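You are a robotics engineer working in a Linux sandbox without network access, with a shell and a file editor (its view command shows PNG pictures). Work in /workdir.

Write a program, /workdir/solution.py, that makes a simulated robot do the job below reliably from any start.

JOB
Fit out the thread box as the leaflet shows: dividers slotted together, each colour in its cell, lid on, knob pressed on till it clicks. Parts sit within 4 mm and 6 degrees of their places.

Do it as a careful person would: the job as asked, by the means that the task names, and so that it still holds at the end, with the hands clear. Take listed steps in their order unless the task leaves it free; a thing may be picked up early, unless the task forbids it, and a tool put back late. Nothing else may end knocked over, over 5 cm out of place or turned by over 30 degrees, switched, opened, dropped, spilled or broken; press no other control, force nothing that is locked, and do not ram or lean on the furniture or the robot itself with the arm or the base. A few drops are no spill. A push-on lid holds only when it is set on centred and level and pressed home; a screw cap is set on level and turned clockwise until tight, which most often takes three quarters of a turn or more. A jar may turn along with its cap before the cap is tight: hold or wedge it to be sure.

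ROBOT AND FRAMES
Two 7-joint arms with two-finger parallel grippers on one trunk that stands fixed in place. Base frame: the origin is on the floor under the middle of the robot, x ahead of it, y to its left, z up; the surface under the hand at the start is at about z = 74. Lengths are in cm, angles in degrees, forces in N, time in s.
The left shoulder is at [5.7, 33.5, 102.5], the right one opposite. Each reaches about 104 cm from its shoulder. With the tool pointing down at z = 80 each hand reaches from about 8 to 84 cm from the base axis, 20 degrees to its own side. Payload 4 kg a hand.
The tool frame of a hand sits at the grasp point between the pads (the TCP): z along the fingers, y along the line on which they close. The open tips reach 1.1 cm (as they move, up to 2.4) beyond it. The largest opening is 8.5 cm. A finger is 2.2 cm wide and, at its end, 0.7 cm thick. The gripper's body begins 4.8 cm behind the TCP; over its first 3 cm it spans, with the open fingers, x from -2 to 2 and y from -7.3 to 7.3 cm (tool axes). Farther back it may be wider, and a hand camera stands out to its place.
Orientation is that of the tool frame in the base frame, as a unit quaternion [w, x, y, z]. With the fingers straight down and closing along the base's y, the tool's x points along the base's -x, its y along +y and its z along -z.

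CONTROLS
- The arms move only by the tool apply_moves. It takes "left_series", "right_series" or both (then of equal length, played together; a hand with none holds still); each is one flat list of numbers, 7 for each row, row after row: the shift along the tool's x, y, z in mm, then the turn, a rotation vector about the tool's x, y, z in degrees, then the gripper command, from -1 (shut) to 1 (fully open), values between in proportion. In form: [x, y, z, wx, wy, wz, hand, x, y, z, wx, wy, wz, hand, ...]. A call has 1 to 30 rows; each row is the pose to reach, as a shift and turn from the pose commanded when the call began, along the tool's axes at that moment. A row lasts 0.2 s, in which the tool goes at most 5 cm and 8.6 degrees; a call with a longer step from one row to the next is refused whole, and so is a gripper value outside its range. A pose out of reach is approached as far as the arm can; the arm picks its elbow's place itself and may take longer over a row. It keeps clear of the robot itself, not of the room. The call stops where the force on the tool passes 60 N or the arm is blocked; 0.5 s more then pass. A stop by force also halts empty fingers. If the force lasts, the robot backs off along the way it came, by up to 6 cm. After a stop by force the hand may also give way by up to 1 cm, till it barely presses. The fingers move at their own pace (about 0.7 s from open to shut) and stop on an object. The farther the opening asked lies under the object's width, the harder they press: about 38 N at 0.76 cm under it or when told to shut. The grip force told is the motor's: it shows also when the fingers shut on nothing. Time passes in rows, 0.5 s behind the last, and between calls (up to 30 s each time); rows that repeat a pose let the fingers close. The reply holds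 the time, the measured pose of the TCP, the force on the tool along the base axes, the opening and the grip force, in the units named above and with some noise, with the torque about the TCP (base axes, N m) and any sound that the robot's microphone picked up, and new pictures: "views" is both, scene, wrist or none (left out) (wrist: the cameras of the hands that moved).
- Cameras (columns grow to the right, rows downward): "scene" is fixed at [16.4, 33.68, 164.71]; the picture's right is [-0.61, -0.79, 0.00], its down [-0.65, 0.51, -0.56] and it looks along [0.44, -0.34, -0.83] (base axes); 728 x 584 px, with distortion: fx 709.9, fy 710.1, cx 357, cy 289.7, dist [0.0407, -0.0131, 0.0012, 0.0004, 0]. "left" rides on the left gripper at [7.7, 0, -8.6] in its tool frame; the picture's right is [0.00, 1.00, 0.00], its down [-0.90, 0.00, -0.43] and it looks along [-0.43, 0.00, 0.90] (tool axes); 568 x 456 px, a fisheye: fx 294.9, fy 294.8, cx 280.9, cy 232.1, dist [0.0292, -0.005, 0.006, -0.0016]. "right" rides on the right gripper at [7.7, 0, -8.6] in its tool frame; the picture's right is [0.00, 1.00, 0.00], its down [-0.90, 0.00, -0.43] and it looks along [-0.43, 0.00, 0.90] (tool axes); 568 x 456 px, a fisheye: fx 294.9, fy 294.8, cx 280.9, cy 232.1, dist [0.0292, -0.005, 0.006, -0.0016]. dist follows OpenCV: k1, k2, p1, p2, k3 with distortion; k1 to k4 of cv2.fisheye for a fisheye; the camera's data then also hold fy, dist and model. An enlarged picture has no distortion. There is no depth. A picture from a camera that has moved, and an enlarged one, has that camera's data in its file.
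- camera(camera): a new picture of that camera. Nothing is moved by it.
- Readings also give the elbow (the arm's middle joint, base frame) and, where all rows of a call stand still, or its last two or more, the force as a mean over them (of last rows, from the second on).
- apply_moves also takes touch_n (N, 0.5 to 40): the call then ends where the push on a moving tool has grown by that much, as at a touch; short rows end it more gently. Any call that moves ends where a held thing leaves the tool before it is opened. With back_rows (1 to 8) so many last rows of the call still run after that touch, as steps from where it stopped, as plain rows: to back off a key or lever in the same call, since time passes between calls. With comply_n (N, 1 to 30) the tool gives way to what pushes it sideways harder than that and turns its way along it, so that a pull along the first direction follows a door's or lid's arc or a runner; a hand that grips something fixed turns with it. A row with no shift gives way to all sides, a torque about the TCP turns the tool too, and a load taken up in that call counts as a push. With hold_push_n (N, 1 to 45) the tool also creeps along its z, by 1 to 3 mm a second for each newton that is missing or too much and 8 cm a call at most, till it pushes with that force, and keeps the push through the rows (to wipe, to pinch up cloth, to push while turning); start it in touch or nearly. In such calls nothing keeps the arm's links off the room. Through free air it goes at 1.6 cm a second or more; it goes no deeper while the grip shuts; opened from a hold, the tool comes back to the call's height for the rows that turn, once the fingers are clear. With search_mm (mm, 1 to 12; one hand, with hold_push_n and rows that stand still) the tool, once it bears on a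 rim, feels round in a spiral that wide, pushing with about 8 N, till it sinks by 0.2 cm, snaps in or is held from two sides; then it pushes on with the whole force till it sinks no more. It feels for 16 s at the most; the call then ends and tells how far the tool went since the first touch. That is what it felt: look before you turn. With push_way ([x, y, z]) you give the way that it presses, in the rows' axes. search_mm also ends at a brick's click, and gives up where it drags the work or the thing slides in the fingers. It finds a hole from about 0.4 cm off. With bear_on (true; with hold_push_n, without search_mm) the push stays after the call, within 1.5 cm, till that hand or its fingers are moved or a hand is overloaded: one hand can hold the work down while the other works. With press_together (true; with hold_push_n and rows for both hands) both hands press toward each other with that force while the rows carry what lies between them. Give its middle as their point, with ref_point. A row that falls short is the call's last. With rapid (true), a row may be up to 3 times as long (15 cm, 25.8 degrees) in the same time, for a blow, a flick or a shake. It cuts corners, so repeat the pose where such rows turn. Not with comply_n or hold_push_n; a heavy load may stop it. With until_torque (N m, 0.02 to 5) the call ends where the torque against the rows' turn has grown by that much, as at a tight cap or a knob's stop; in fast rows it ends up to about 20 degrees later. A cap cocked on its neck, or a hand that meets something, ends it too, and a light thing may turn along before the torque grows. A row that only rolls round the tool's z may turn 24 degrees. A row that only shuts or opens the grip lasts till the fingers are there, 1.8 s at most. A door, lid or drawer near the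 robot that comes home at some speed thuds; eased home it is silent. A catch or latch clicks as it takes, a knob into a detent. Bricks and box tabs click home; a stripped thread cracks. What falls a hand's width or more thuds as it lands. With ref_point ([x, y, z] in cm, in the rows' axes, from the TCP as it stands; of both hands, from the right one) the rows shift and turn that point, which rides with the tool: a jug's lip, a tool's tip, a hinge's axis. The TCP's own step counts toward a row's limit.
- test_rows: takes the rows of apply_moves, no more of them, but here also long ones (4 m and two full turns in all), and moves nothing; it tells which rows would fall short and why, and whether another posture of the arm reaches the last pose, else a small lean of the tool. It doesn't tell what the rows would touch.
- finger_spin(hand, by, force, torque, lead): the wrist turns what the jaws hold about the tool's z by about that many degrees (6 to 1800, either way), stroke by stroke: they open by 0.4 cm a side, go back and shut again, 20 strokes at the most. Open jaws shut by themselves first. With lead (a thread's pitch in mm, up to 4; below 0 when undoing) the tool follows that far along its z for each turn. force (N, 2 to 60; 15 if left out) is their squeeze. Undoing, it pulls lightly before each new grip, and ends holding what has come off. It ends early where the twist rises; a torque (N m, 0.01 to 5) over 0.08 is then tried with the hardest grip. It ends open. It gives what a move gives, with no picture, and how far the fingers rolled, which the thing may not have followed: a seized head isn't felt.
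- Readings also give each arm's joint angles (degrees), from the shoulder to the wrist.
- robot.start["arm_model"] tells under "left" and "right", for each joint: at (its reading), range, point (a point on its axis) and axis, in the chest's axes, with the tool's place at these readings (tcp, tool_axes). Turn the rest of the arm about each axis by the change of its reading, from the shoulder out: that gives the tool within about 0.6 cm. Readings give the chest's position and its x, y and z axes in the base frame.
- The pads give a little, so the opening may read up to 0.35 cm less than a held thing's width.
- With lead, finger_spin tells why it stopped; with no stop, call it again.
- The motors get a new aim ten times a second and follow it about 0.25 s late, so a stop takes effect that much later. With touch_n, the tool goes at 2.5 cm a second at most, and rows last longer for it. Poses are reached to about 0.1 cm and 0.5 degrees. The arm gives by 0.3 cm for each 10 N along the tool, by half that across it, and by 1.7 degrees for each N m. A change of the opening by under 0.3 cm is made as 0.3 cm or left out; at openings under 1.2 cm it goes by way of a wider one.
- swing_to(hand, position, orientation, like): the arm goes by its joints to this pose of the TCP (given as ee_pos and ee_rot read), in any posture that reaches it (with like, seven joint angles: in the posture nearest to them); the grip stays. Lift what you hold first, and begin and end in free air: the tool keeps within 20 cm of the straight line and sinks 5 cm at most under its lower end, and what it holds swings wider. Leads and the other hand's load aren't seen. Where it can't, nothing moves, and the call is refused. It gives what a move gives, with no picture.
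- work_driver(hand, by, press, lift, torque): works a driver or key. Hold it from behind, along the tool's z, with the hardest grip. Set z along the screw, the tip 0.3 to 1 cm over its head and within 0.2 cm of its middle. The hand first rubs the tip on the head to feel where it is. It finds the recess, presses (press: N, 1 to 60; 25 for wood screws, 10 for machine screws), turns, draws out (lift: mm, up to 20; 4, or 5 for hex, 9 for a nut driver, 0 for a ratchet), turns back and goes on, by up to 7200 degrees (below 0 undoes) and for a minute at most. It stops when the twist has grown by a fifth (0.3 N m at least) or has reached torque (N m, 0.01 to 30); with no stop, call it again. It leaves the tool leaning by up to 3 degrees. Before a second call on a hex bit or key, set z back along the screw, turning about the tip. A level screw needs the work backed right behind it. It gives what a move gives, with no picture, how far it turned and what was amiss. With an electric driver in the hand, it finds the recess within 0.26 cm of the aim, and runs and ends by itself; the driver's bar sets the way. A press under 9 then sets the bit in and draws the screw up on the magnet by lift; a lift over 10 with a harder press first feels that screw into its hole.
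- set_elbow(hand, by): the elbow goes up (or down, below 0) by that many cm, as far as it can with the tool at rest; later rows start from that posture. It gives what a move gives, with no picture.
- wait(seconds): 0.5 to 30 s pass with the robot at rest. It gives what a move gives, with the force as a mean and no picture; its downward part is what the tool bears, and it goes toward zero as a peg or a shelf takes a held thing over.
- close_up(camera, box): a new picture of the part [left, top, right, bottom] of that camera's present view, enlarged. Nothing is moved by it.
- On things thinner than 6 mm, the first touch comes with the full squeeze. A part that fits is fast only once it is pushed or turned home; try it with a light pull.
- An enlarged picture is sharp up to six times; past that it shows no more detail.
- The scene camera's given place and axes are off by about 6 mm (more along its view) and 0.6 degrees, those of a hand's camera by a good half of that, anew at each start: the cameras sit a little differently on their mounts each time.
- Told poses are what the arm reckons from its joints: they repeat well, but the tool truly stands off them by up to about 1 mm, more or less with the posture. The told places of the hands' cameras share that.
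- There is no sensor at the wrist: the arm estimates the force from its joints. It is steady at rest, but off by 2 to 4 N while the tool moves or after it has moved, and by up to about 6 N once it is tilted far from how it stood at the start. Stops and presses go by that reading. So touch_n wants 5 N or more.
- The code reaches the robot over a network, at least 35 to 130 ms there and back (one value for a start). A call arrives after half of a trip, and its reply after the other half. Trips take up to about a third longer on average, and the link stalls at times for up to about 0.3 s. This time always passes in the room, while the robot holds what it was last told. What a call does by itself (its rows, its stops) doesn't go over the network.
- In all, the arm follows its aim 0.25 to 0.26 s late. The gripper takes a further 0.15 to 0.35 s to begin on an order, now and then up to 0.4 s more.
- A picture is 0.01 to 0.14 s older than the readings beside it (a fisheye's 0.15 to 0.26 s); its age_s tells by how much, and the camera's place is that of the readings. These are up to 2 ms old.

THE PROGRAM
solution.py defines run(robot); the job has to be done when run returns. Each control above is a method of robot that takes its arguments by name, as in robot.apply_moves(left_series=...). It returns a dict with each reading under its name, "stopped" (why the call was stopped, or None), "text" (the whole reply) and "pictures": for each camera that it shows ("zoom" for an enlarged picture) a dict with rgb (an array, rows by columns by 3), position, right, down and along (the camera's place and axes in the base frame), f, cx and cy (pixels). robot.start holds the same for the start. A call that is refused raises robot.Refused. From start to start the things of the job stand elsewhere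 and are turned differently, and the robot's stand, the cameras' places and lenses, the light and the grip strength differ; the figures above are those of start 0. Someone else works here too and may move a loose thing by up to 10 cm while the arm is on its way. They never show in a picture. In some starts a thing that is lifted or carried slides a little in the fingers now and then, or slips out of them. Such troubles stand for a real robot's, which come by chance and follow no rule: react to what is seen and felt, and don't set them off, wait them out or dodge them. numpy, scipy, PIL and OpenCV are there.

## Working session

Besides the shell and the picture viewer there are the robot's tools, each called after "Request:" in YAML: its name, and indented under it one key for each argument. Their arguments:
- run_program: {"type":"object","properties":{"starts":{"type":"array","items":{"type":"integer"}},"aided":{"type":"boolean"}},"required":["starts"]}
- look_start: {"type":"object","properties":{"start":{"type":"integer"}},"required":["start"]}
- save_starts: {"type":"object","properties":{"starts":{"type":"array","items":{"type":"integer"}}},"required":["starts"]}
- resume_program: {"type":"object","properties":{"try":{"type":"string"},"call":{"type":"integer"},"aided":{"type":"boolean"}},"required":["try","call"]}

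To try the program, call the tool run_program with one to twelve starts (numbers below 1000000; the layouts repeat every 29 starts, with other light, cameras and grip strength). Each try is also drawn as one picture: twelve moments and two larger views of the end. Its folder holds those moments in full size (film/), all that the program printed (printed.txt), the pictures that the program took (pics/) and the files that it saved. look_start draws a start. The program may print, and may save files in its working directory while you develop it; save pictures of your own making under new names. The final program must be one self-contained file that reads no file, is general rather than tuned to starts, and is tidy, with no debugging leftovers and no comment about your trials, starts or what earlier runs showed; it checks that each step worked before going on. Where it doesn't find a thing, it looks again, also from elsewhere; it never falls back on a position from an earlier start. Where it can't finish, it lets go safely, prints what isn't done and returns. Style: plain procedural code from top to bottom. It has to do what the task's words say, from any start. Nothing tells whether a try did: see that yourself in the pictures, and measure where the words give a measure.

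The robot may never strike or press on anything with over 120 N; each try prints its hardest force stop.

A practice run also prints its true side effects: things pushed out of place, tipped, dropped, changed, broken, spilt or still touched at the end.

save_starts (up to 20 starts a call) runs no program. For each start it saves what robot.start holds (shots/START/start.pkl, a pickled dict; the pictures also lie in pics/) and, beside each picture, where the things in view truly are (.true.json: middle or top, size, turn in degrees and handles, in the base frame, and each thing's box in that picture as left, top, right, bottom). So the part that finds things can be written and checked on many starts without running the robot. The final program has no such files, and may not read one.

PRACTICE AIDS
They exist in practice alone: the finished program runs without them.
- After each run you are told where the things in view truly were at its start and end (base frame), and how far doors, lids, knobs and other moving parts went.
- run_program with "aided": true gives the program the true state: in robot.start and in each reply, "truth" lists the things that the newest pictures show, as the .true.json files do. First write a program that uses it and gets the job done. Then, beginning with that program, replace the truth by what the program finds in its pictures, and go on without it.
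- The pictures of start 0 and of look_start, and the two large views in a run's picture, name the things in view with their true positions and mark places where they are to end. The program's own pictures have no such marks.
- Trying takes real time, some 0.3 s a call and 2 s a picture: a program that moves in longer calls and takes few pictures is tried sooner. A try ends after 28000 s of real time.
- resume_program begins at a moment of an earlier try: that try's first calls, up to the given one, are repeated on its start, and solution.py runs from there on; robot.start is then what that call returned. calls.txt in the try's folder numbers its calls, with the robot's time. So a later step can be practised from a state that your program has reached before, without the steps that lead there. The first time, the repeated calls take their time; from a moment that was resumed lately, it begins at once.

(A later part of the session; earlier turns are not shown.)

```bash
cd /workdir && cat src/a_base.py src/b_motion.py
```

```text
"""Fit out the thread box: dividers, nine reels, lid and knob, in the leaflet's order.

Lengths are in cm and angles in degrees; poses are 4 x 4 matrices in the base frame.
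Things are found by fitting the edges of their known shapes to hand-camera pictures.
"""
import contextlib
import functools
import itertools

import cv2
import numpy as np
from scipy.optimize import linear_sum_assignment
from scipy.spatial.transform import Rotation

X, Y, Z = np.eye(3)
SIDE = {"left": 1, "right": -1}
TABLE, BOARD = 74.0, 0.6                       # height of the table, thickness of the parts boards
UPPER_ARM, FOREARM, WRIST = 42.1, 31.4, 30.95
OTHER = {"left": "right", "right": "left"}
NEAREST_WALL = -49                             # a wall stands along the table's right edge; its y till that has been seen
SWIVELS = np.arange(-45.0, 46, 5)              # of the elbow, outward from its highest place

state = {}                                     # robot, newest readings, camera mounts, known things


class Setback(Exception):
    """A step went otherwise than planned: the things have to be looked at anew."""


# ---------------------------------------------------------------- geometry

def turn(vector):
    return Rotation.from_rotvec(np.asarray(vector, float), degrees=True).as_matrix()


def turn_vector(R):
    return Rotation.from_matrix(R).as_rotvec(degrees=True)


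def frame(p=(0, 0, 0), R=np.eye(3)):
    T = np.eye(4)
    T[:3, :3], T[:3, 3] = R, p
    return T


def inverse(T):
    return frame(-T[:3, :3].T @ T[:3, 3], T[:3, :3].T)


def carry(T, points):
    return np.asarray(points, float) @ T[:3, :3].T + T[:3, 3]


def nudged(T, step):
    """T shifted and turned along its own axes by the six numbers of step."""
    return T @ frame(step[:3], turn(step[3:]))


def shifted(T, by):
    return frame(T[:3, 3] + by, T[:3, :3])


def unit(v):
    return v / (np.linalg.norm(v, axis=-1, keepdims=True) + 1e-12)


def wrap(angle, period=360.0):
    return (angle + period / 2) % period - period / 2


def heading(v):
    return np.degrees(np.arctan2(v[1], v[0]))


def angle_between(a, b):
    return np.degrees(np.arccos(np.clip(np.sum(unit(a) * unit(b), -1), -1, 1)))


def angle_about(a, b, axis):
    return np.degrees(np.arctan2(np.sum(np.cross(a, b) * axis, -1), np.sum(a * b, -1)))


def grid(*ranges):
    return np.array(list(itertools.product(*ranges)), float)


def aim(yaw, pitch=0.0, roll=0.0):
    """Fingers down with the camera toward yaw; a positive pitch swings them toward the camera's side."""
    return turn(Z * yaw) @ np.diag([1.0, -1, -1]) @ turn(X * roll) @ turn(Y * pitch)


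LENS = frame((7.7, 0, -8.6), np.array([[0, 1, 0], [-0.9028, 0, -0.43], [-0.43, 0, 0.9028]]).T)   # camera in the tool frame
MOUNT_PLAY = np.array([0.3, 0.3, 0.4, 0.4, 0.4, 0.4])


# ---------------------------------------------------------------- arms

def call(name, **arguments):
    reply = getattr(state["robot"], name)(**arguments)
    state["reply"] = {**state["reply"], **reply}
    state["heard"] += reply["text"].partition("heard:")[2]
    if state["load"]:
        state["load"]["thing"]["pose"] = tool(state["load"]["hand"]) @ state["load"]["hold"]
    return reply


def tool(hand):
    w, x, y, z = state["reply"][hand + "_ee_rot"]
    return frame(state["reply"][hand + "_ee_pos"], Rotation.from_quat([x, y, z, w]).as_matrix())


def gap(hand):
    return state["reply"][hand + "_finger_gap"]


def joints(hand):
    return np.array(state["reply"][hand + "_joint angles"])


def wrist_of(T):
    return T[:3, 3] - WRIST * T[:3, 2]


def postures(hand, T):
    """For each swivel: the joint angles that give the tool pose T, and the elbow's place."""
    side, span = SIDE[hand], wrist_of(T) - state["shoulder"][hand]
    along, reach = unit(span), min(np.linalg.norm(span), UPPER_ARM + FOREARM - 0.1)
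    up = unit(Z - along[2] * along)
    foot = (UPPER_ARM ** 2 - FOREARM ** 2 + reach ** 2) / (2 * reach)
    out = np.outer(np.cos(np.radians(SWIVELS)), up) + np.outer(np.sin(np.radians(SWIVELS)), side * np.cross(up, along))
    elbow = foot * along + np.sqrt(UPPER_ARM ** 2 - foot ** 2) * out
    upper, fore = unit(elbow), unit(span - elbow)
    axis2, axis4 = unit(np.cross(Z, upper)), unit(np.cross(upper, fore))
    axis6 = unit(np.cross(fore, T[:3, 2]))
    axis6 *= np.where(angle_between(axis6, axis4) > 120, -1, 1)[:, None]
    q = np.stack([-side * np.degrees(np.arctan2(upper[:, 1], upper[:, 0])), angle_between(upper, Z),
                  side * angle_about(axis2, axis4, upper), angle_between(upper, fore),
                  side * angle_about(axis4, axis6, fore), angle_about(fore, T[:3, 2], axis6),
                  side * angle_about(axis6, -T[:3, 1], T[:3, 2])], 1)
    return q, state["shoulder"][hand] + elbow


def posture(hand, T):
    """The easiest joint angles that give the tool pose T, and their strain (inf: out of reach, or too near the wall)."""
    wrist = wrist_of(T)
    if not 31 < np.linalg.norm(wrist - state["shoulder"][hand]) < UPPER_ARM + FOREARM - 0.9 or wrist[1] < state["wall"] + 9.5:
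        return None, np.inf
    q, elbows = postures(hand, T)
    room = elbows[:, 1] - state["wall"]
    strain = ((SWIVELS - 5) / 45) ** 2 + (np.maximum(abs(q) - [90, 90, 90, 120, 70, 95, 115], 0) ** 2).sum(1) / 900
    strain += (np.maximum(45 - q[:, 3], 0) / 20) ** 2 + (np.maximum(29 - q[:, 3], 0) / 3) ** 2      # a stretched arm
    strain += np.clip((30 - q[:, 5]) / 15, 0, 2) ** 2 + (np.maximum(20 - room, 0) / 8) ** 2
    strain[(abs(q) > [150, 110, 150, 138, 150, 110, 158]).any(1) | (room < 11.5) | (abs(SWIVELS) > 35)] = np.inf
    return q[strain.argmin()], strain.min()


def arm_at(hand, q):
    """The tool's pose at these joint angles, and a point on each joint's axis with its direction."""
    model, T, points, axes = state["robot"].start["arm_model"][hand], frame(state["robot"].start["chest position"]), [], []
    for point, axis, angle in zip(np.array(model["point"]), np.array(model["axis"]), q - model["at"]):
        points.append(carry(T, point))
        axes.append(T[:3, :3] @ axis)
        R = turn(axis * angle)
        T = T @ frame(point - R @ point, R)
    return T @ frame(model["tcp"], np.transpose(model["tool_axes"])), np.array(points), np.array(axes)


def leeways(hand, q, poses):
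    """The arm follows rows with the least turning of its joints: how far from trouble it is at each (under 0: in trouble)."""
    found = []
    for goal in poses:
        for share in (0.5, 1):
            T, points, axes = arm_at(hand, q)
            slopes = np.hstack([np.cross(axes, T[:3, 3] - points) / 100, axes])
            error = np.r_[(goal - T)[:3, 3] / 100, np.radians(turn_vector(goal[:3, :3] @ T[:3, :3].T))]
            q = q + share * np.degrees(slopes @ np.linalg.solve(slopes.T @ slopes + 1e-5 * np.eye(6), error))
        shoulder, elbow, wrist = points[1::2]
        swivel = angle_between(np.cross(elbow - shoulder, wrist - shoulder), np.cross(Z, wrist - shoulder))
        found.append(min((([168, 120, 168, 143, 135, 114, 168] - abs(q)) / 15).min(), (50 - swivel) / 20, (elbow[1] - state["wall"] - 10) / 5))
    return np.array(found)


def outlook(hand, q, poses):
    """How many of the poses the arm can follow from these joint angles, and its least leeway on them."""
    leeway = leeways(hand, q, [tool(hand), *poses])
    count = int(np.argmax(np.append(leeway[1:], -99) < min(leeway[0] - 0.1, 0)))
    return count, round(min(leeway[:count + 1].min(), 0.6), 1)


def swing(hand, goal, like):
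    """Carry the hand through free air by its joints, into a posture like that one."""
    x, y, z, w = Rotation.from_matrix(goal[:3, :3]).as_quat()
    with contextlib.suppress(state["robot"].Refused):
        return call("swing_to", hand=hand, position=goal[:3, 3].tolist(), orientation=[float(v) for v in (w, x, y, z)],
                    like=like.tolist())["stopped"]


def steer_elbow(hand, poses):
    """If need be, swivel the elbow to where the arm can follow the poses farthest. Returns how many it can follow."""
    here, q = tool(hand), joints(hand)
    now = outlook(hand, q, poses)
    if now[0] < len(poses):
        options, elbows = postures(hand, here)
        at = np.linalg.norm(elbows - state["reply"][hand + "_elbow"], axis=1).argmin()
        near = [i for i in range(0, len(options), 2) if abs(options[i] - q)[4] < 100]
        best, _, to = max([(now, 0, at)] + [(outlook(hand, options[i], poses), -abs(i - at), i) for i in near])
        for i in np.rint(np.linspace(at, to, -(-abs(to - at) // 3) + 1)[1:]).astype(int):
            swing(hand, here, options[i])
        now = outlook(hand, joints(hand), poses)
    return now[0]


def lean_and_yaw(hand, T):
    """The tool's lean off the vertical and its yaw, counted without a jump over the wrist's whole range."""
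    lean = unit(np.cross(-Z, T[:3, 2])) * angle_between(-Z, T[:3, 2])
    outward = heading(wrist_of(T) - state["shoulder"][hand])
    return lean, outward + wrap(heading(turn(-lean) @ T[:3, 0]) - outward)


def send(hand, poses, **options):
    start = inverse(tool(hand))
    command = float(np.clip(state["opening"][hand] / 4.25 - 1, -1, 1))
    rows = []
    for T in poses:
        step = start @ T
        rows += [*(10 * step[:3, 3]), *turn_vector(step[:3, :3]), command]
    return call("apply_moves", **{hand + "_series": [float(v) for v in rows]}, **options)["stopped"]


def way_to(hand, goal, step):
    """Poses that lead straight to the pose goal, easing in and out."""
    start = tool(hand)
    (lean, yaw), (end_lean, end_yaw) = lean_and_yaw(hand, start), lean_and_yaw(hand, goal)
    way, tip, twist = goal[:3, 3] - start[:3, 3], end_lean - lean, end_yaw - yaw
    count = int(1.25 * max(np.linalg.norm(way) / step, (abs(twist) + np.linalg.norm(tip)) / 7.5)) + 1
    shares = np.arange(1, count + 1) / count
    shares -= 0.04 * np.sin(2 * np.pi * shares)
    return [frame(start[:3, 3] + s * way, turn(lean + s * tip) @ aim(yaw + s * twist)) for s in shares]


def move(hand, goal, step=4.0, **options):
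    """Go straight to the pose goal. Returns why the move was stopped, or None."""
    poses = way_to(hand, goal, step)
    for first in range(0, len(poses), 30):
        stopped = send(hand, poses[first:first + 30], **options)
        if stopped:
            return stopped
    return None


def set_opening(hand, opening):
    state["opening"][hand] = opening
    here = tool(hand)
    return send(hand, [here] * 4)


def start_state(robot):
    model = robot.start["arm_model"]
    chest = np.array(robot.start["chest position"])
    state.clear()
    state.update(robot=robot, reply=robot.start, things={}, done=[], load=None, heard="",
                 wall=NEAREST_WALL, rails=[], shunned=[], first_seen={}, last_seen={}, front_known=False, contents_checked=False,
                 opening={hand: 8.5 for hand in SIDE}, mount={hand: np.eye(4) for hand in SIDE},
                 lens={hand: lens_of(robot.start["pictures"][hand]) for hand in SIDE},
                 wood={hand: np.array([0.12, -0.19, 0]) for hand in SIDE},
                 shoulder={hand: chest + model[hand]["point"][1] for hand in SIDE})
```

```bash
cd /workdir && cat src/f_plan.py
```

```text
# ---------------------------------------------------------------- where things belong, and how to take them there

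ORDER = [*DIVIDERS, *THREAD, "lid", "knob"]
WIDTH = {"divider": 0.4, "reel": 3.5, "lid": 0.5, "knob": 2.4}       # where the fingers hold it
SPINS = range(0, 360, 15)
ENTRY = 4.3                                                          # so far over its place a load is clear of the box
MEETING = (52, 3, 91)                                                # where one hand passes a divider to the other


def not_done():
    return [name for name in ORDER if name not in state["done"]]


def places_of(name):
    """The poses that count as a thing's place: in the box, seen with its label in front, or on the lid."""
    if name == "knob":
        return [state["things"]["lid"]["pose"] @ frame(7.6 * Z, turn(Z * spin)) for spin in SPINS]
    if name == "lid":
        poses = [frame(2 * Z, turn(Z * spin)) for spin in range(0, 360, 90)]
    elif name in THREAD:
        row, column = divmod(list(THREAD).index(name), 3)
        poses = [frame((5.4 * (column - 1), 5.4 * (1 - row), 4.9), tipped(spin, flip)) for spin in SPINS for flip in (0, 180)]
    else:
        side = 2.7 if "first" in name else -2.7
        poses = [frame((0, side, 3.8), tipped(spin, 0)) if "lower" in name else frame((side, 0, 3.8), tipped(spin + 90, 180))
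                 for spin in (0, 180)]
    return [state["things"]["box"]["pose"] @ pose for pose in poses]


def nearest_pose(poses, to):
    return max(poses, key=lambda pose: np.sum(pose[:3, :3] * to[:3, :3]))


def in_place(name):
    thing = state["things"][name]
    off = inverse(nearest_pose(places_of(name), thing["pose"])) @ thing["pose"]
    askew = angle_between(off[:3, 2], Z) if thing["kind"] in ("reel", "knob") else np.linalg.norm(turn_vector(off[:3, :3]))
    if name == "lid":      # its skirt can only be down if it is round the walls
        return np.linalg.norm(off[:2, 3]) < 1 and abs(off[2, 3]) < 0.34 and askew < 5 and tilt_of(thing) < 2
    return np.linalg.norm(off[:3, 3]) < (0.28 if name in THREAD else 0.34) and askew < 5


def obstacles_to(thing):
    return bulk_of(other for other in state["things"].values() if other is not thing) + state["rails"]


def spare_places(thing, tilts):
    """Poses with these tilts on free parts of the table, where a thing can be set down to be gripped anew."""
    spots = grid(range(38, 60, 2), range(-44, 45, 2), [TABLE])
    level = np.all([ground_at(spots + rim) == TABLE for rim in circle(2.5, 0, 8)[:, :3]], 0)
    merit = np.minimum(distance_to(obstacles_to(thing), spots + 2 * Z), 13) - 0.15 * np.linalg.norm(spots - place(thing), axis=1) - 99 * ~level
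    poses = []
    for _ in range(3):
        spot = spots[merit.argmax()]
        merit[np.linalg.norm(spots - spot, axis=1) < 9] = -999
        poses += [frame(spot + RESTS[thing["kind"]][abs(tilt)] * Z, tipped(spin, tilt)) for spin in range(0, 360, 30) for tilt in tilts]
    return [pose for pose in poses if (ground_at(carry(pose, SHAPES[thing["kind"]]["edges"][:, :3])) == TABLE).all()] or poses


def meeting_places(name, hand):
    """Poses in the air in which this hand offers a divider's top edge to the other one."""
    return [frame(MEETING, turn(Z * yaw) @ turn(X * lean * SIDE[hand]) @ tipped(spin, 180 * ("upper" in name)))
            for yaw, lean, spin in grid((-20, 0, 20), (45, 60), (0, 180))]


def next_places(name, hand, aside):
    """Lists of poses to bring a thing to next, the best first: its place, a quarter turn nearer upright, or just into the open."""
    thing = state["things"][name]
    if name == "lid" and aside:
        return [[state["first_seen"][name] @ frame(R=turn(Z * spin)) for spin in range(0, 360, 90)]]
    if ready(thing):
        return [spare_places(thing, [180 * (tilt_of(thing) > 90)]) if aside else places_of(name)]
    if thing["kind"] == "divider":
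        return [meeting_places(name, hand)]
    if thing["kind"] == "reel":
        return [spare_places(thing, (0, 180)), spare_places(thing, (90, -90))]
    if tilt_of(thing) > 125:
        return [[shifted(pose, 0.25 * Z) for pose in spare_places(thing, (90, -90))], spare_places(thing, (180,))]
    return [spare_places(thing, (0,)), spare_places(thing, (60, -60))]


def grip_at(tips, R, width):
    return frame(tips - R[:, 2] * tip_reach(width), R)


def face_grips(pose):
    """A divider by the middle of its top edge; a hand that has to lean tips it over its bottom edge as it shuts."""
    for end, pitch, roll in itertools.product((0, 180), range(-45, 50, 5), range(-24, 25, 4)):
        foot = pose @ frame(R=tipped(end, 180 * (pose[2, 2] < 0))) @ frame(-1.8 * Z)
        leaning = foot @ frame(R=turn(X * roll))
        grip = leaning @ grip_at(3.6 * Z + 1.6 * aim(0, pitch)[:, 2], aim(0, pitch), 0.4)
        yield grip, leaning @ inverse(foot) @ pose, 2 + 0.07 * abs(roll), (roll / 10) ** 2 + (pitch / 35) ** 2


def edge_grips(pose):
    """A divider that lies flat by its long edges, near one end."""
    for end, along, pitch, roll in itertools.product((0, 180), (-7.9, -7.4, -6.4, -5.3, 5.3, 6.4, 7.4, 7.9), (-10, 0, 10), range(-35, 36, 7)):
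        level = pose @ frame(R=turn(X * -90 * np.sign(pose[2, 1])) @ turn(Z * end) @ turn(X * roll))
        grip = level @ grip_at((along, 0, -0.031 * abs(roll)), aim(0, pitch), 3.6)
        yield grip, shifted(pose, 0.25 * Z), 4.4, (pitch / 7) ** 2 + (roll / 10) ** 2 + abs(along) - 5.3 + 0.5 * (along > 0)


def lid_grips(pose):
    """By its peg, with the fingers' lowest corner on the collar."""
    for yaw, pitch in itertools.product(SPINS, range(-25, 26, 5)):
        R = aim(yaw, pitch)
        tips = (6.45 + 0.6 * np.sin(np.radians(abs(pitch)))) * Z + 0.5 * np.sign(pitch) * R[:, 0]
        yield pose @ grip_at(tips, R, 0.5), pose, 1.5, (pitch / 8) ** 2


def round_grips(thing):
    """Across the axis of a reel or the knob: from any side when it stands, else from either end."""
    pose, upright = thing["pose"], min(tilt_of(thing), 180 - tilt_of(thing)) < 8
    axis = pose[:3, 2] * (-1 if thing["kind"] == "reel" and pose[2, 2] < 0 else 1)
    if thing["kind"] == "knob":
        choices = [(along, depth, aside, 4 * (0.55 - depth) + abs(aside))
                   for along, depth in ((0.45, 0.55), (0.45, 0.35), (0.15, 0.25)) for aside in (-0.3, 0, 0.3)]
    elif upright:
        choices = [(1.9, 0.8, 0, 0), (2.3, 0.7, 0, 0.6), (2.5, 0.5, 0, 2)]
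    else:
        choices = [(along, 0.7, 0, 0) for along in (-1.4, 0, 1.4)] + [(along, 0.3, 0, 3) for along in (-2.2, 2.2)]
    yaws = SPINS if upright else heading(axis) + np.array([0, 180])
    for yaw, pitch, (along, depth, aside, cost) in itertools.product(yaws, (-45, -30, -15, 0, 15, 30, 45, 60), choices):
        R = aim(yaw, pitch)
        grip = grip_at(place(thing) + along * axis + R @ (aside, 0, depth), R, WIDTH[thing["kind"]])
        square = unit(np.cross(R[:, 1], pose[:3, 2]))
        gripped = frame(place(thing), np.stack([square, np.cross(pose[:3, 2], square), pose[:3, 2]], 1))
        for clearance, risk in ((1.5, 0), (0.7, 8)):
            yield grip, gripped, WIDTH[thing["kind"]] + clearance, cost + risk + (pitch / 35) ** 2


def end_grips(pose):
    """A lying reel by its two ends."""
    for side, pitch, depth in itertools.product((90, -90), (-30, -15, 0, 15, 30), (0.4, -0.4)):
        R = aim(heading(pose[:3, 2]) + side, pitch)
        R = turn(R[:, 0] * angle_about(R[:, 1], pose[:3, 2] * np.sign(R[:, 1] @ pose[:3, 2]), R[:, 0])) @ R
        yield grip_at(pose[:3, 3] + depth * R[:, 2], R, 5.8), pose, 7, 6 - depth + (pitch / 35) ** 2


def hand_line(T):
    return carry(T, np.outer((0, -10, -20, -30), Z))


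def reach_cost(hand, T, alone=False):
    """The arm's strain at T and a little above it; inf where it can't get, or comes near the wall or the other hand."""
    apart = np.linalg.norm(hand_line(T)[:, None] - hand_line(tool(OTHER[hand])), axis=-1).min()
    if (apart < 16 and not alone) or carry(T, hand_points(8.5))[:, 1].min() < state["wall"] + 1.5:
        return np.inf
    camera_low = max(-0.5 - T[2, 0], 0)
    return max(posture(hand, T)[1], posture(hand, shifted(T, ENTRY * Z))[1]) + 30 * camera_low ** 2


def room_cost(T, openings, obstacles, highest_ground):
    """Grows as the hand comes near the obstacles; inf where it would touch them or the ground."""
    local = np.vstack([hand_points(round(opening, 1)) for opening in openings])
    points, allowance = carry(T, local), 0.05 * np.maximum(-local[:, 2], 0)
    low = points[:, 2] < max(TABLE + 13, T[2, 3])
    points, allowance = points[low], allowance[low]
    near = [solid for solid in obstacles if np.linalg.norm(solid[0][:3, 3] - T[:3, 3]) < 15 + solid[1].max()]
    room = (distance_to(near, points) - allowance).min() if near else 9
    floor = (points[:, 2] - np.minimum(ground_at(points), highest_ground) - allowance).min()
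    return (0.6 / room) ** 2 + 0.15 / floor if room > 0.1 and floor > 0.1 else np.inf


def pose_costs(hand, thing, width):
    """A function that tells how hard a tool pose is for this hand, with the thing between fingers that open so far."""
    obstacles, known = obstacles_to(thing), {}
    highest_ground = heights(thing).min() if lies_flat(thing) else np.inf

    def cost(T, opening=width + 0.9):
        key = (np.rint(T[:3] * 20 + 0.123).astype(int).tobytes(), opening)
        if key not in known:
            known[key] = reach_cost(hand, T) if T[2, 2] < -0.4 else np.inf
            if np.isfinite(known[key]):
                known[key] += room_cost(T, (width, opening), obstacles, highest_ground)
                known[key] += sum(3 for bad in state["shunned"] if np.allclose(T, bad, atol=[0.3, 0.3, 0.3, 2]))
        return known[key]
    return cost


def best_goal(cost, hold, goals, start):
    """The cost of the easiest of the goal poses for a thing held like this by a tool now at start, and that pose."""
    ends = [goal @ inverse(hold) for goal in goals]
    costs = [cost(end) + 0.2 * np.linalg.norm(end[:3, 0] - start[:3, 0]) for end in ends]
    return min(costs), goals[np.argmin(costs)]


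def grips_of(thing):
    """Grips by the thing's width between the fingers; each is the tool's pose, the thing's once gripped, the opening and a cost."""
    kind, pose = thing["kind"], thing["pose"]
    if kind == "divider":
        return {3.55: edge_grips(pose)} if lies_flat(thing) else {WIDTH[kind]: face_grips(pose)}
    if kind == "reel" and abs(tilt_of(thing) - 90) < 30:
        return {WIDTH[kind]: round_grips(thing), 5.8: end_grips(pose)}
    return {WIDTH[kind]: lid_grips(pose) if kind == "lid" else round_grips(thing)}


def plan_carry(hand, thing, goals):
    """The easiest way for this hand to take the thing and set it down in one of the goal poses; its cost is inf if there is none."""
    best = dict(cost=np.inf)
    for width, grips in grips_of(thing).items():
        cost = pose_costs(hand, thing, width)
        grips = [(extra + cost(grip, opening), grip, pose, opening) for grip, pose, opening, extra in grips]
        for first, grip, pose, opening in sorted(grips, key=lambda option: option[0]):
            if first >= best["cost"]:
                break
            hold = inverse(grip) @ pose
            total = first + best_goal(cost, hold, goals, grip)[0]
            if total < best["cost"]:
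                best = dict(cost=total, grip=inverse(thing["pose"]) @ grip, hold=hold, width=width, opening=opening)
    return dict(best, hand=hand, thing=thing, goals=goals)


def viewpoint(hand, eye, target, alone=False):
    """The easiest tool pose with the camera at eye and the target well in its picture, or None."""
    poses = [frame(eye - R @ LENS[:3, 3], R) for R in (aim(*angles) for angles in grid(SPINS, range(-30, 46, 15)))]
    askance = [angle_between(carry(inverse(T @ LENS), target), (0, -0.1, 1)) for T in poses]
    costs = [reach_cost(hand, T, alone) + (angle / 15) ** 2 if angle < 35 else np.inf for T, angle in zip(poses, askance)]
    return poses[np.argmin(costs)] if min(costs) < 12 else None
```

```bash
cd /workdir && cat src/h_job.py
```

```text
# ---------------------------------------------------------------- the job

IN_HAND = np.array([0.4, 0.05, 0.4, 1, 8, 1])            # play of a held thing, along the tool's axes
TOUCH = {"divider": 14, "reel": 8, "lid": 10, "knob": 7}     # force at which a thing counts as set down
MOST_SETBACKS = 14
THREADING = [(0.08, 4.9, 6), (0.08, 3.4, 6), (0.45, 3.4, 6), (0.45, 2.9, 0), (0.35, 2.5, 0)]   # along, up and tilt


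def lower(hand, goal, touch):
    """Go down to the pose goal till something is touched; how far above it the hand has stopped."""
    move(hand, goal, step=0.45, touch_n=touch)
    expect_free(None)
    return tool(hand)[2, 3] - goal[2, 3]


def make_plan(name, aside=False):
    """How to carry the thing on, or just aside; None if neither hand can."""
    thing = state["things"][name]
    hand = near_hand(place(thing))
    for hand in (hand, OTHER[hand]):
        watch_box(OTHER[hand])
        plans = []
        for goals in next_places(name, hand, aside):
            plans.append(plan_carry(hand, thing, goals))
            if plans[-1]["cost"] < 6:
                break
        plan = min(plans, key=lambda plan: plan["cost"])
        if np.isfinite(plan["cost"]):
            return dict(plan, name=name, final=ready(thing) and not aside, by_edges=lies_flat(thing))
    return None


def draw_out(name):
    """Press the shut fingertips on a divider that no grip can take, and draw it into the open."""
    thing = state["things"][name]
    hand, outline = near_hand(place(thing)), carry(thing["pose"], SHAPES["divider"]["edges"][::4, :3])
    watch_box(OTHER[hand])
    cost, options = pose_costs(hand, thing, 0), []
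    for way in (4 * turn(Z * (heading(thing["pose"][:3, 0]) + quarter)) @ X for quarter in range(0, 360, 90)):
        room = np.array([distance_to(obstacles_to(thing), outline + share * way) for share in np.arange(1, 7) / 6])
        hindrance = 20 * max(-room.min() - 0.15, 0) - np.minimum(room[-1], 3).mean() + 0.05 * way[0]
        for along, yaw, pitch in grid((-5, 0, 5), range(0, 360, 30), (0, 20)):
            T = grip_at(carry(thing["pose"], along * X) + 0.8 * Z, aim(yaw, pitch), 0)
            options.append((hindrance + cost(T, 0) + cost(shifted(T, way), 0) + 0.1 * abs(along), T, way))
    total, T, way = min(options, key=lambda option: option[0])
    if np.isfinite(total):
        rise(hand)
        set_opening(hand, 0)
        travel(hand, T)
        lower(hand, shifted(T, -2 * Z), 6)
        send(hand, way_to(hand, shifted(tool(hand), way), 0.5), hold_push_n=7, push_way=(-T[2, :3]).tolist(), touch_n=18)
        rise(hand)


def plan_to_make_room(name):
    """How to carry aside a loose thing that is in the way of this one."""
    things = state["things"]
    outline = carry(things[name]["pose"], SHAPES[kind_of(name)]["edges"][:, :3])
    loose = [other for other in not_done() if other in things and other not in (name, "lid") and not lies_flat(things[other])]
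    for distance, other in sorted((distance_to(solids_of([things[other]]), outline).min(), other) for other in loose):
        plan = distance < 5 and make_plan(other, aside=True)
        if plan:
            return plan
    if name in DIVIDERS:
        draw_out(name)
    forget(name)
    raise Setback(f"no hand can get at the {name}")


def grip_pose(plan, above=0.0):
    T = plan["thing"]["pose"] @ plan["grip"]
    return shifted(T, above * (-T[:3, 2] if plan["by_edges"] else upward(plan["thing"])))


def face_view(plan, distance):
    """The grip's pose, shifted to where the camera sees a face of a divider on edge: the upper one, or the nearer."""
    hand, thing = plan["hand"], plan["thing"]
    normal = thing["pose"][:3, 1]
    way = distance * normal * np.sign(normal @ (state["shoulder"][hand] - place(thing) if stands(thing) else Z))
    return min((shifted(grip_pose(plan), side * way) for side in (1, -1)), key=lambda T: posture(hand, aloft(hand, T))[1] > 8)


def close_in(plan):
    """Bring the open hand over the thing, looking at it twice on the way."""
    hand, name = plan["hand"], plan["name"]
    on_edge, play = name in DIVIDERS and not plan["by_edges"], NEARLY if plan["thing"]["play"] is LOOSE else None
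    travel(hand, face_view(plan, 9) if on_edge else grip_pose(plan))
    found = refit(name, [photo(hand)], play)
    if found and on_edge:
        travel(hand, face_view(plan, 4.5))
    elif found:
        found = lower(hand, grip_pose(plan, 2.4), 8) < 0.4
    if not (found and refit(name, [photo(hand)], play)):
        raise Setback(f"the {name} is no longer where it was")
    if on_edge:
        travel(hand, shifted(grip_pose(plan, 2.2), -2.2 * Z))


def take(name, aside=False):
    if name == "knob" or not stands(state["things"][name]):
        inspect(name)
    plan = make_plan(name, aside) or plan_to_make_room(name)
    hand, name, by_edges = plan["hand"], plan["name"], plan["by_edges"]
    state["shunned"].append(grip_pose(plan))      # till it has proved good
    rise(hand)
    set_opening(hand, plan["opening"])
    close_in(plan)
    sink = 0.3 * (by_edges or name == "lid")
    if lower(hand, grip_pose(plan, 2.2), 8) > 0.4 or lower(hand, grip_pose(plan, -sink), 8) > sink + 0.25:
        raise Setback(f"the fingers met something at the {name}")
    set_opening(hand, abs(plan["hold"][1, 1:3]) @ (0.4, 3.6) - 0.3 if by_edges else 0)      # card is held only lightly by its edges
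    if not holds(hand, plan["width"]):
        set_opening(hand, plan["opening"])
        raise Setback(f"the fingers missed the {name}")
    state["shunned"].pop()
    state["load"] = dict(plan, origin=plan["thing"]["pose"])
    rise(hand)


def both_views(hand, base):
    """Pictures by the working hand and by the watching one, whose camera is matched to the other's on the base."""
    target = (place(state["things"][base]) + tool(hand)[:3, 3]) / 2
    pictures = [photo(hand), photo(OTHER[hand], target)]
    expect_free(None)
    if not refit(base, pictures, free=[OTHER[hand]]):
        raise Setback(f"the {base} is no longer where it was")
    return pictures


def refit_hold(pictures):
    """See how the load sits between the fingers now."""
    load = state["load"]
    thing, T = load["thing"], tool(load["hand"])
    others = [other for other in state["things"].values() if other is not thing]
    trial = best_fit(dict(thing, play=IN_HAND, axes=T[:3, :3]), pictures, others, (0.7, 0.4, 0.2, 0, 0))
    if evidence(trial, pictures, others) > 0.6 * CLEAR[thing["kind"]]:
        thing["pose"], load["hold"] = trial["pose"], inverse(T) @ trial["pose"]


def end_pose(choose):
    """The tool pose that puts the load where it is to go: chosen anew, or turned as little as need be."""
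    load = state["load"]
    hand, thing = load["hand"], load["thing"]
    goals = places_of(load["name"]) if load["final"] else load["goals"]
    cost, goal = best_goal(pose_costs(hand, thing, load["width"]), load["hold"], goals, tool(hand)) if choose else (np.inf, None)
    if np.isinf(cost):
        least = min(np.linalg.norm(goal[:3, 3] - place(thing)) for goal in goals)
        goal = nearest_pose([goal for goal in goals if np.linalg.norm(goal[:3, 3] - place(thing)) < least + 1], thing["pose"])
    return goal @ inverse(load["hold"])


def hand_over():
    """Pass a divider that is held by its edges to the other hand, which takes it by its faces."""
    load = state["load"]
    holder, taker, thing = load["hand"], OTHER[load["hand"]], load["thing"]
    travel(taker, parking(taker))
    set_opening(taker, 3)
    travel(holder, end_pose(True))
    square_grips = [T for T, _, _, cost in face_grips(thing["pose"]) if cost == 0]
    hold = inverse(max(square_grips, key=lambda T: T[0, 0])) @ thing["pose"]      # with the camera ahead
    travel(taker, shifted(thing["pose"] @ inverse(hold) @ frame(-10 * Z), 6 * tool(holder)[:3, 2]))
    refit_hold([photo(holder), photo(taker)])
    grip = thing["pose"] @ inverse(hold)
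    expect_free(move(taker, grip @ frame(-4 * Z), step=2) or move(taker, grip, step=0.45, touch_n=8))
    set_opening(taker, 0)
    if not holds(taker, WIDTH["divider"]):
        set_opening(taker, 3)
        move(taker, grip @ frame(-10 * Z), step=2)
        raise Setback(f"the {taker} hand missed the {load['name']}")
    load.update(hand=taker, hold=hold, width=WIDTH["divider"], by_edges=False, goals=spare_places(thing, [180 * (tilt_of(thing) > 90)]))
    load.update(origin=load["goals"][0], final=any(posture(taker, goal @ inverse(hold))[1] < 5 for goal in places_of(load["name"])))
    set_opening(holder, 5.5)
    expect_free(move(holder, tool(holder) @ frame(-12 * Z), step=2))


def thread_in(hand, end):
    """Put a divider in one end first: that end finds its guide and the wall, and then the other end has room."""
    goal = end @ state["load"]["hold"]
    levels = [frame(goal[:3, 3], turn(Z * (heading(goal[:3, 0]) + half))) for half in (0, 180)]
    ways = [[level @ frame((along, 0, up), turn(Y * tilt)) @ inverse(level) @ end for along, up, tilt in THREADING] for level in levels]
    way = min(ways, key=lambda way: posture(hand, way[0])[1])
    if lower(hand, way[0], 8) > 0.4:
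        return False
    poses = [frame(a[:3, 3] + share * (b - a)[:3, 3], turn(share * turn_vector(b[:3, :3] @ a[:3, :3].T)) @ a[:3, :3])
             for a, b in zip(way, way[1:]) for share in np.arange(1, 7) / 6]
    if send(hand, poses, touch_n=TOUCH["divider"]):
        return False
    return lower(hand, shifted(way[-1], -(THREADING[-1][1] + 0.1) * Z), TOUCH["divider"]) < 2


def set_down(hand, end):
    """Lower the load till it stands; False if it is held up on the way."""
    load = state["load"]
    if load["final"] and load["name"] in DIVIDERS:
        return thread_in(hand, end)
    entry = shifted(end, Z * (ENTRY if load["final"] and load["name"] != "knob" else 1.5))
    return lower(hand, entry, 8) < 0.4 and lower(hand, shifted(end, -0.15 * Z), TOUCH[load["thing"]["kind"]]) < 0.5


def press_home(hand, name):
    """Press a divider down with the shut fingertips, and feel by their height that it is seated."""
    move(hand, shifted(tool(hand), 3.2 * Z), step=1)
    set_opening(hand, 0)
    top = place(state["things"]["box"])[2] + 5.6
    tips = carry(tool(hand), grid((-1.1, 1.1), [0], [tip_reach(0)]))
    seated = shifted(tool(hand), (top - tips[:, 2].min()) * Z)
    for depth in (0.4, 0.9):
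        if lower(hand, shifted(seated, -depth * Z), 38) < depth + 0.15:
            return
    raise Setback(f"the {name} does not go right down")


def put():
    """Set the load down, aiming by both cameras, and check where it has ended."""
    load = state["load"]
    hand, name, thing = load["hand"], load["name"], load["thing"]
    watch_box(OTHER[hand])
    state["heard"] = ""
    for attempt in range(5):
        travel(hand, end_pose(True))
        refit_hold(both_views(hand, base_name()) if load["final"] else [photo(hand), photo(OTHER[hand], place(thing))])
        end = end_pose(False)
        near = np.allclose(end[:3, :3], tool(hand)[:3, :3], atol=0.2) and np.allclose(end[:2, 3], tool(hand)[:2, 3], atol=2.5)
        if near and set_down(hand, end):
            break
        state["shunned"] += [end] * (attempt > 1)
    else:
        raise Setback(f"the {name} does not go down into its place")
    state["load"] = None
    set_opening(hand, gap(hand) + (3 if name == "lid" else 1.1))
    if load["final"] and name in DIVIDERS:
        press_home(hand, name)
    rise(hand)
    if not load["final"]:
        found = refit(name, [photo(hand), photo(OTHER[hand], place(thing))], LOOSE)
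    elif name == "lid":
        found = both_views(hand, "lid")
    else:
        found = confirm(name, both_views(hand, base_name()))
    if not found:
        raise Setback(f"the {name} is not where it was set down")


def check_contents():
    """Look into the full box from two sides before it is shut."""
    middle = place(state["things"]["box"]) + 6 * Z
    pictures = look_from([middle + (-7, 7, 22), middle + (-7, -5, 22)], middle)
    if not (pictures and refit("box", pictures)):
        raise Setback("the box is no longer where it was")
    recheck(THREAD, pictures)
    state["contents_checked"] = THREAD.keys() <= set(state["done"])


def press_knob():
    """Press on the knob with the shut fingers till it clicks."""
    top, options = carry(state["things"]["knob"]["pose"], 1.03 * Z), []
    for hand, yaw, pitch in itertools.product(SIDE, SPINS, range(-25, 26, 5)):
        R = aim(yaw, pitch)
        T = grip_at(top + R @ (0.9 * np.sign(pitch), 0, 0), R, 0)
        options.append((reach_cost(hand, T) + (pitch / 10) ** 2 + 0.2 * np.linalg.norm((T - tool(hand))[:3, 0]), hand, T))
    _, hand, T = min(options, key=lambda option: option[0])
    watch_box(OTHER[hand])
    rise(hand)
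    set_opening(hand, 0)
    travel(hand, T)
    lower(hand, shifted(T, -0.3 * Z), 6)
    for force in (27, 34):
        if "snap" not in state["heard"]:
            send(hand, [tool(hand)] * 10, hold_push_n=force, push_way=(-T[2, :3]).tolist())
    move(hand, shifted(tool(hand), 5 * Z), step=1)
    open_wide(hand)
    if not (confirm("knob", both_views(hand, "lid")) and in_place("knob") and "snap" in state["heard"]):
        raise Setback("the knob has not clicked on")


def next_step():
    """Do the next thing that the leaflet asks for."""
    name = not_done()[0]
    if state["load"] and state["load"]["by_edges"]:
        hand_over()
    elif state["load"]:
        put()
    elif not state["front_known"]:
        find_front()
    elif name != "knob" and lid_over_box() and not in_place("lid"):
        state["contents_checked"] = False
        take("lid", aside=True)
    elif name not in state["things"]:
        raise Setback(f"the {name} is not to be seen")
    elif in_place(name):
        if name == "knob":
            press_knob()
        state["done"].append(name)
    elif name == "lid" and not state["contents_checked"]:
        check_contents()
    else:
        take(name)


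def put_back():
    """Set a load that can't be placed down again where it came from."""
    if state["load"]:
        state["load"].update(final=False, goals=[state["load"]["origin"]])
        put()


def let_go():
    """Lower a load that is still held till it touches, and open the fingers."""
    if state["load"]:
        hand = state["load"]["hand"]
        move(hand, shifted(tool(hand), (TABLE - heights(state["load"]["thing"]).min()) * Z), step=0.45, touch_n=7)
        state["load"] = None
        set_opening(hand, gap(hand) + 1.1)


def work(look_anew=True):
    """Go through the leaflet's steps; after a setback, look at everything anew."""
    setbacks = 0
    for _ in range(150):
        if setbacks > MOST_SETBACKS or not not_done():
            return
        try:
            if look_anew:
                take_stock(VIEW_SHIFTS[setbacks % len(VIEW_SHIFTS)])
            look_anew = False
            next_step()
        except (Setback, state["robot"].Refused) as setback:
            print(f"Setback: {setback}.")
            setbacks, look_anew = setbacks + 1, True


def finish():
    for step in (put_back, let_go, park):
        with contextlib.suppress(Setback, state["robot"].Refused):
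            step()
    print("Not done: " + ", ".join(not_done()) + "." if not_done() else "The thread box is fitted out.")


def run(robot):
    start_state(robot)
    for hand in SIDE:
        swing(hand, parking(hand), posture(hand, parking(hand))[0])
    work()
    finish()
```

```bash
cd /workdir && cat src/g_look.py
```

```text
# ---------------------------------------------------------------- getting about and looking

VIEWS = [((60, 12, 108), -80, 0), ((42, 10, 106), 0, 25), ((64, 8, 108), -20, 25),       # the left camera's place, yaw and pitch
         ((70, 32, 108), 0, 25), ((46, 38, 108), 0, 25), ((58, 32, 108), 75, 15)]
ROUND_VIEWS = [(-19, 0, 25), (-5, 18, 25), (13, 10, 25), (13, -10, 25), (-5, -18, 25)]      # a camera's places round a spot
VIEW_SHIFTS = [(0, 0, 0), (-3, 4, -4), (3, -3, -3)]


def is_held(thing):
    return bool(state["load"]) and state["load"]["thing"] is thing


def aloft(hand, T):
    """T, shifted till the hand and its load pass over everything and keep off the wall."""
    points, load = hand_points(round(state["opening"][hand], 1)), state["load"]
    if load and load["hand"] == hand:
        points = np.vstack([points, carry(load["hold"], SHAPES[load["thing"]["kind"]]["edges"][:, :3])])
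    tops = [heights(thing).max() for thing in state["things"].values() if not is_held(thing)]
    tops.append(TABLE + (7.2 if "lid" in state["things"] else 17))      # a lid that isn't known may lean on the box
    bounds = (-np.inf, state["wall"] + 1.5, max(tops) + 1.4)
    return shifted(T, np.maximum(bounds - carry(T, points).min(0), 0))


def forget(name):
    state["last_seen"][name] = place(state["things"].pop(name))


def holds(hand, width):
    return 0.45 * width < gap(hand) < width + 0.3 and state["reply"][hand + "_grasp_force"] > 3


def expect_free(stopped):
    load = state["load"]
    if load and ("left the tool" in (state["reply"].get("stopped") or "") or not holds(load["hand"], load["width"])):
        state["load"] = None
        forget(load["name"])
        raise Setback(f"the {load['name']} slipped out of the fingers")
    if stopped:
        raise Setback(stopped)


def rise(hand):
    clear = aloft(hand, tool(hand))
    if clear[2, 3] > tool(hand)[2, 3] + 0.3:
        expect_free(move(hand, clear, step=1.5))


def travel(hand, goal):
    """Rise clear of everything and go to the pose goal, or to just above it in a posture that suits the way down."""
    rise(hand)
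    high = aloft(hand, goal)
    if np.allclose(high, tool(hand), atol=[0.02, 0.02, 0.02, 0.3]) and high[2, 3] < goal[2, 3] + 0.1:
        return
    down = [shifted(high, -depth * Z) for depth in np.linspace(0, high[2, 3] - goal[2, 3], 4)]
    for _ in range(5):
        way = [aloft(hand, T) for T in way_to(hand, high, 4.0)] + [high]
        count = steer_elbow(hand, way + down)
        part = way[:min(count if count > len(way) else max(count - 2, 0), 30)]
        expect_free(part and send(hand, part))
        if count == len(way + down) and len(part) == len(way):
            return
    like = posture(hand, high)[0]
    if like is None:
        raise Setback(f"the {hand} arm can't get where it should")
    expect_free(move(hand, shifted(tool(hand), 6 * Z)))
    expect_free(swing(hand, shifted(high, 6 * Z), like))
    expect_free(move(hand, high))


def open_wide(hand):
    rise(hand)
    if state["opening"][hand] < 8.5:
        set_opening(hand, 8.5)


def parking(hand):
    return frame((44, 31 * SIDE[hand], 102), aim(0))


def park():
    for hand in sorted(SIDE, key=lambda hand: tool(hand)[2, 3]):
        travel(hand, parking(hand))


def photo(hand, target=None, span=15):
    """A picture by the hand's camera; with a target, an enlarged one that spans so far round that."""
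    lens = dict(state["lens"][hand], camera=tool(hand) @ LENS)
    if target is not None:
        half = span * lens["focal"] / np.linalg.norm(target - eye_of(lens))
        corners = np.clip(project(lens, target) + [-half, half], 0, lens["size"] - 1).astype(int)
        if np.ptp(corners, axis=0).min() > 60:
            return picture_from(call("close_up", camera=hand, box=corners.ravel().tolist())["pictures"]["zoom"], hand)
    return picture_from(call("camera", camera=hand)["pictures"][hand], hand)


def watch_box(hand):
    """Take the idle hand out of the way, to where its camera sees the box and what is held over it from the side."""
    box = place(state["things"]["box"])
    pose = viewpoint(hand, box + (-20, 29 * SIDE[hand], 30), box + 8 * Z, alone=True)
    open_wide(hand)
    travel(hand, parking(hand) if pose is None else pose)


def look_from(eyes, target):
    """Pictures of the target from those of the eyes that the hand on its side can reach."""
    hand, pictures = near_hand(np.mean([target, *eyes], 0)), []
    watch_box(OTHER[hand])
    open_wide(hand)
    for eye in eyes:
        pose = viewpoint(hand, eye, target) if eye[0] < 82 else None
        if pose is not None:
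            travel(hand, pose)
            pictures.append(photo(hand))
    return pictures


def near_hand(point):
    return "left" if point[1] > place(state["things"]["box"])[1] else "right"


def survey(shift):
    """Pictures of the whole table, by the hands that are free."""
    pictures = []
    park()
    for hand, side in SIDE.items():
        if not (state["load"] and state["load"]["hand"] == hand):
            open_wide(hand)
            for eye, yaw, pitch in VIEWS:
                R = aim(side * yaw, pitch)
                travel(hand, frame(np.add(eye, shift) * (1, side, 1) - R @ LENS[:3, 3], R))
                pictures.append(photo(hand))
            travel(hand, parking(hand))
    return pictures


def contents():
    """The things in and on the box."""
    into_box = inverse(state["things"]["box"]["pose"])
    return {name: thing for name, thing in state["things"].items()
            if name != "box" and not is_held(thing) and abs(carry(into_box, place(thing))[:2]).max() < 8}


def lid_over_box():
    things = state["things"]
    return "lid" in things and abs(carry(inverse(things["box"]["pose"]), place(things["lid"]))[:2]).max() < 18


def move_box(pose):
    """Note a new pose of the base; the box and all that it holds go along."""
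    change = pose @ inverse(state["things"][base_name()]["pose"])
    for thing in [state["things"]["box"], *contents().values()]:
        thing["pose"] = change @ thing["pose"]


def refit(name, pictures, play=None, free=()):
    """Bring what is known of a thing's pose up to date; False if the pictures don't show it there."""
    thing = state["things"][name]
    others = [other for other in state["things"].values() if other is not thing]
    trial = best_fit(dict(thing, play=thing["play"] if play is None else play), pictures, others, (0.7, 0.25, 0, 0), free)
    if evidence(trial, pictures, others) < 0.8 * CLEAR[thing["kind"]]:
        return False
    settle(trial)
    if name == base_name():
        move_box(trial["pose"])
    thing.update(trial)
    return True


def confirm(name, pictures):
    """See where a thing has ended: in its place, if the pictures bear that out about as well as any pose near it."""
    thing, others = state["things"][name], [other for key, other in state["things"].items() if key != name]
    there = dict(thing, pose=nearest_pose(places_of(name), thing["pose"]), play=RESTING / 4)
    fit([there], pictures, others, (0.2, 0, 0))
    found = refit(name, pictures, UPRIGHT)
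    if evidence(there, pictures, others) < max(0.8 * CLEAR[thing["kind"]], found * evidence(thing, pictures, others) - 0.06):
        return found
    thing.update(there, play=RESTING)
    return True


def find_box_again(pictures):
    """Look for a box that has been shifted."""
    things, base = state["things"], base_name()
    state["things"] = {}
    search([base], pictures, *AREA, [TABLE + 2 * (base == "lid")])
    found, state["things"] = state["things"].get(base), things
    if not found:
        raise Setback("the box is not to be seen")
    move_box(nearest_pose([found["pose"] @ frame(R=turn(Z * spin)) for spin in range(0, 360, 90)], things[base]["pose"]))


def first_look(pictures):
    things = state["things"]
    calibrate(pictures)
    if "box" not in things:
        raise Setback("the box is not to be seen")
    search(NAMES, pictures, *AREA, GROUNDS)
    map_ground(pictures)
    racked = [things[name]["pose"] for name in DIVIDERS if name in things and stands(things[name])]
    state["rails"] = [solid for T in racked for solid in placed([RAILS], frame(T[:3, 3], turn(Z * heading(T[:3, 0]))))]
    for pair in (DIVIDERS[:2], DIVIDERS[2:]):
        if all(name in things for name in pair):
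            things.update(zip(pair, sorted((things[name] for name in pair), key=lambda thing: place(thing)[0])))


def recheck(names, pictures):
    """Forget those of these things that the pictures don't show, and take up again the steps that have come undone."""
    for name in names:
        if not (confirm if name in state["done"] else refit)(name, pictures):
            forget(name)
        if name in state["done"] and not (name in state["things"] and in_place(name)):
            state["done"].remove(name)


def look_round(spot, shift=(0, 0, 0)):
    """Pictures of the table round a spot, from all sides; round a far spot, more from the near side."""
    middle = np.append(spot[:2], TABLE + 2)
    eyes = middle + ROUND_VIEWS + shift
    eyes[:, 0] = np.minimum(eyes[:, 0] - max(eyes[:, 0].max() - 80, 0) / 2, 80)
    return look_from(eyes, middle)


def search_on(holder, names, pictures):
    """Look for things that have fallen into or onto the box or the lid."""
    middle = place(state["things"][holder])
    search(names, pictures, middle[:2] - 12, middle[:2] + 12, floors_at(middle)[len(GROUNDS):])


def take_stock(shift):
    """Survey the table: check the things that are known and look for the others, first where they were last."""
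    things, pictures, base = state["things"], survey(shift), base_name()
    if "box" not in things:
        return first_look(pictures)
    if not refit(base, pictures):
        search_on("box", ["lid"], pictures)
        if base == "lid" or not lid_over_box():
            find_box_again(pictures)
    if state["load"]:
        return
    recheck([name for name in not_done() if name in things], pictures)
    if "lid" in things and not lid_over_box():
        recheck([name for name in state["done"] if name in THREAD], pictures)
    state["contents_checked"] = False
    for name, spot in state["last_seen"].items():
        near = name not in things and look_round(spot, shift)
        if near:
            search([name], near, spot[:2] - 14, spot[:2] + 14, floors_at(spot, 14), [[False, True]])
    for name in [name for name in TOPS if name in things]:
        search_on(name, NAMES, pictures)
    search(NAMES, pictures, *AREA, GROUNDS)


def find_front():
    """Turn the box's frame so that its front is the side with the label."""
    box = state["things"]["box"]
    options = [dict(box, pose=box["pose"] @ frame(R=turn(Z * half))) for half in (0, 180)]
    pictures = []
    for aside in (0, 8, -8):
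        for option in options:
            eye, label = carry(option["pose"], [(aside, -25, 24), (0, -9.5, 1)])
            pictures += look_from([eye], label) if eye[0] < 82 else []
        front, back = (max(label_marks(pictures, option), default=0.45) for option in options)
        if abs(front - back) > 0.3:
            box["pose"], state["front_known"] = options[int(back > front)]["pose"], True
            return
    raise Setback("the box's label is not to be seen")


def inspect(name):
    """Make out how a small or tumbled thing lies, from close by on several sides."""
    things = state["things"]
    pose, middle = things[name]["pose"], place(things[name])
    eyes = [middle + turn(Z * bearing) @ (8, 0, 21) for bearing in (60, 180, 300)]
    pictures = look_from(eyes, middle) if kind_of(name) in ("reel", "knob") else look_round(middle)
    if len(pictures) > 1:
        del things[name]
        floors = [floor for floor in floors_at(middle, 3) if -0.5 < middle[2] - floor < 4]
        search([name], pictures, middle[:2] - 5, middle[:2] + 5, floors, [[True]], [pose])
    if name not in things:
        raise Setback(f"the {name} is no longer where it was")
```

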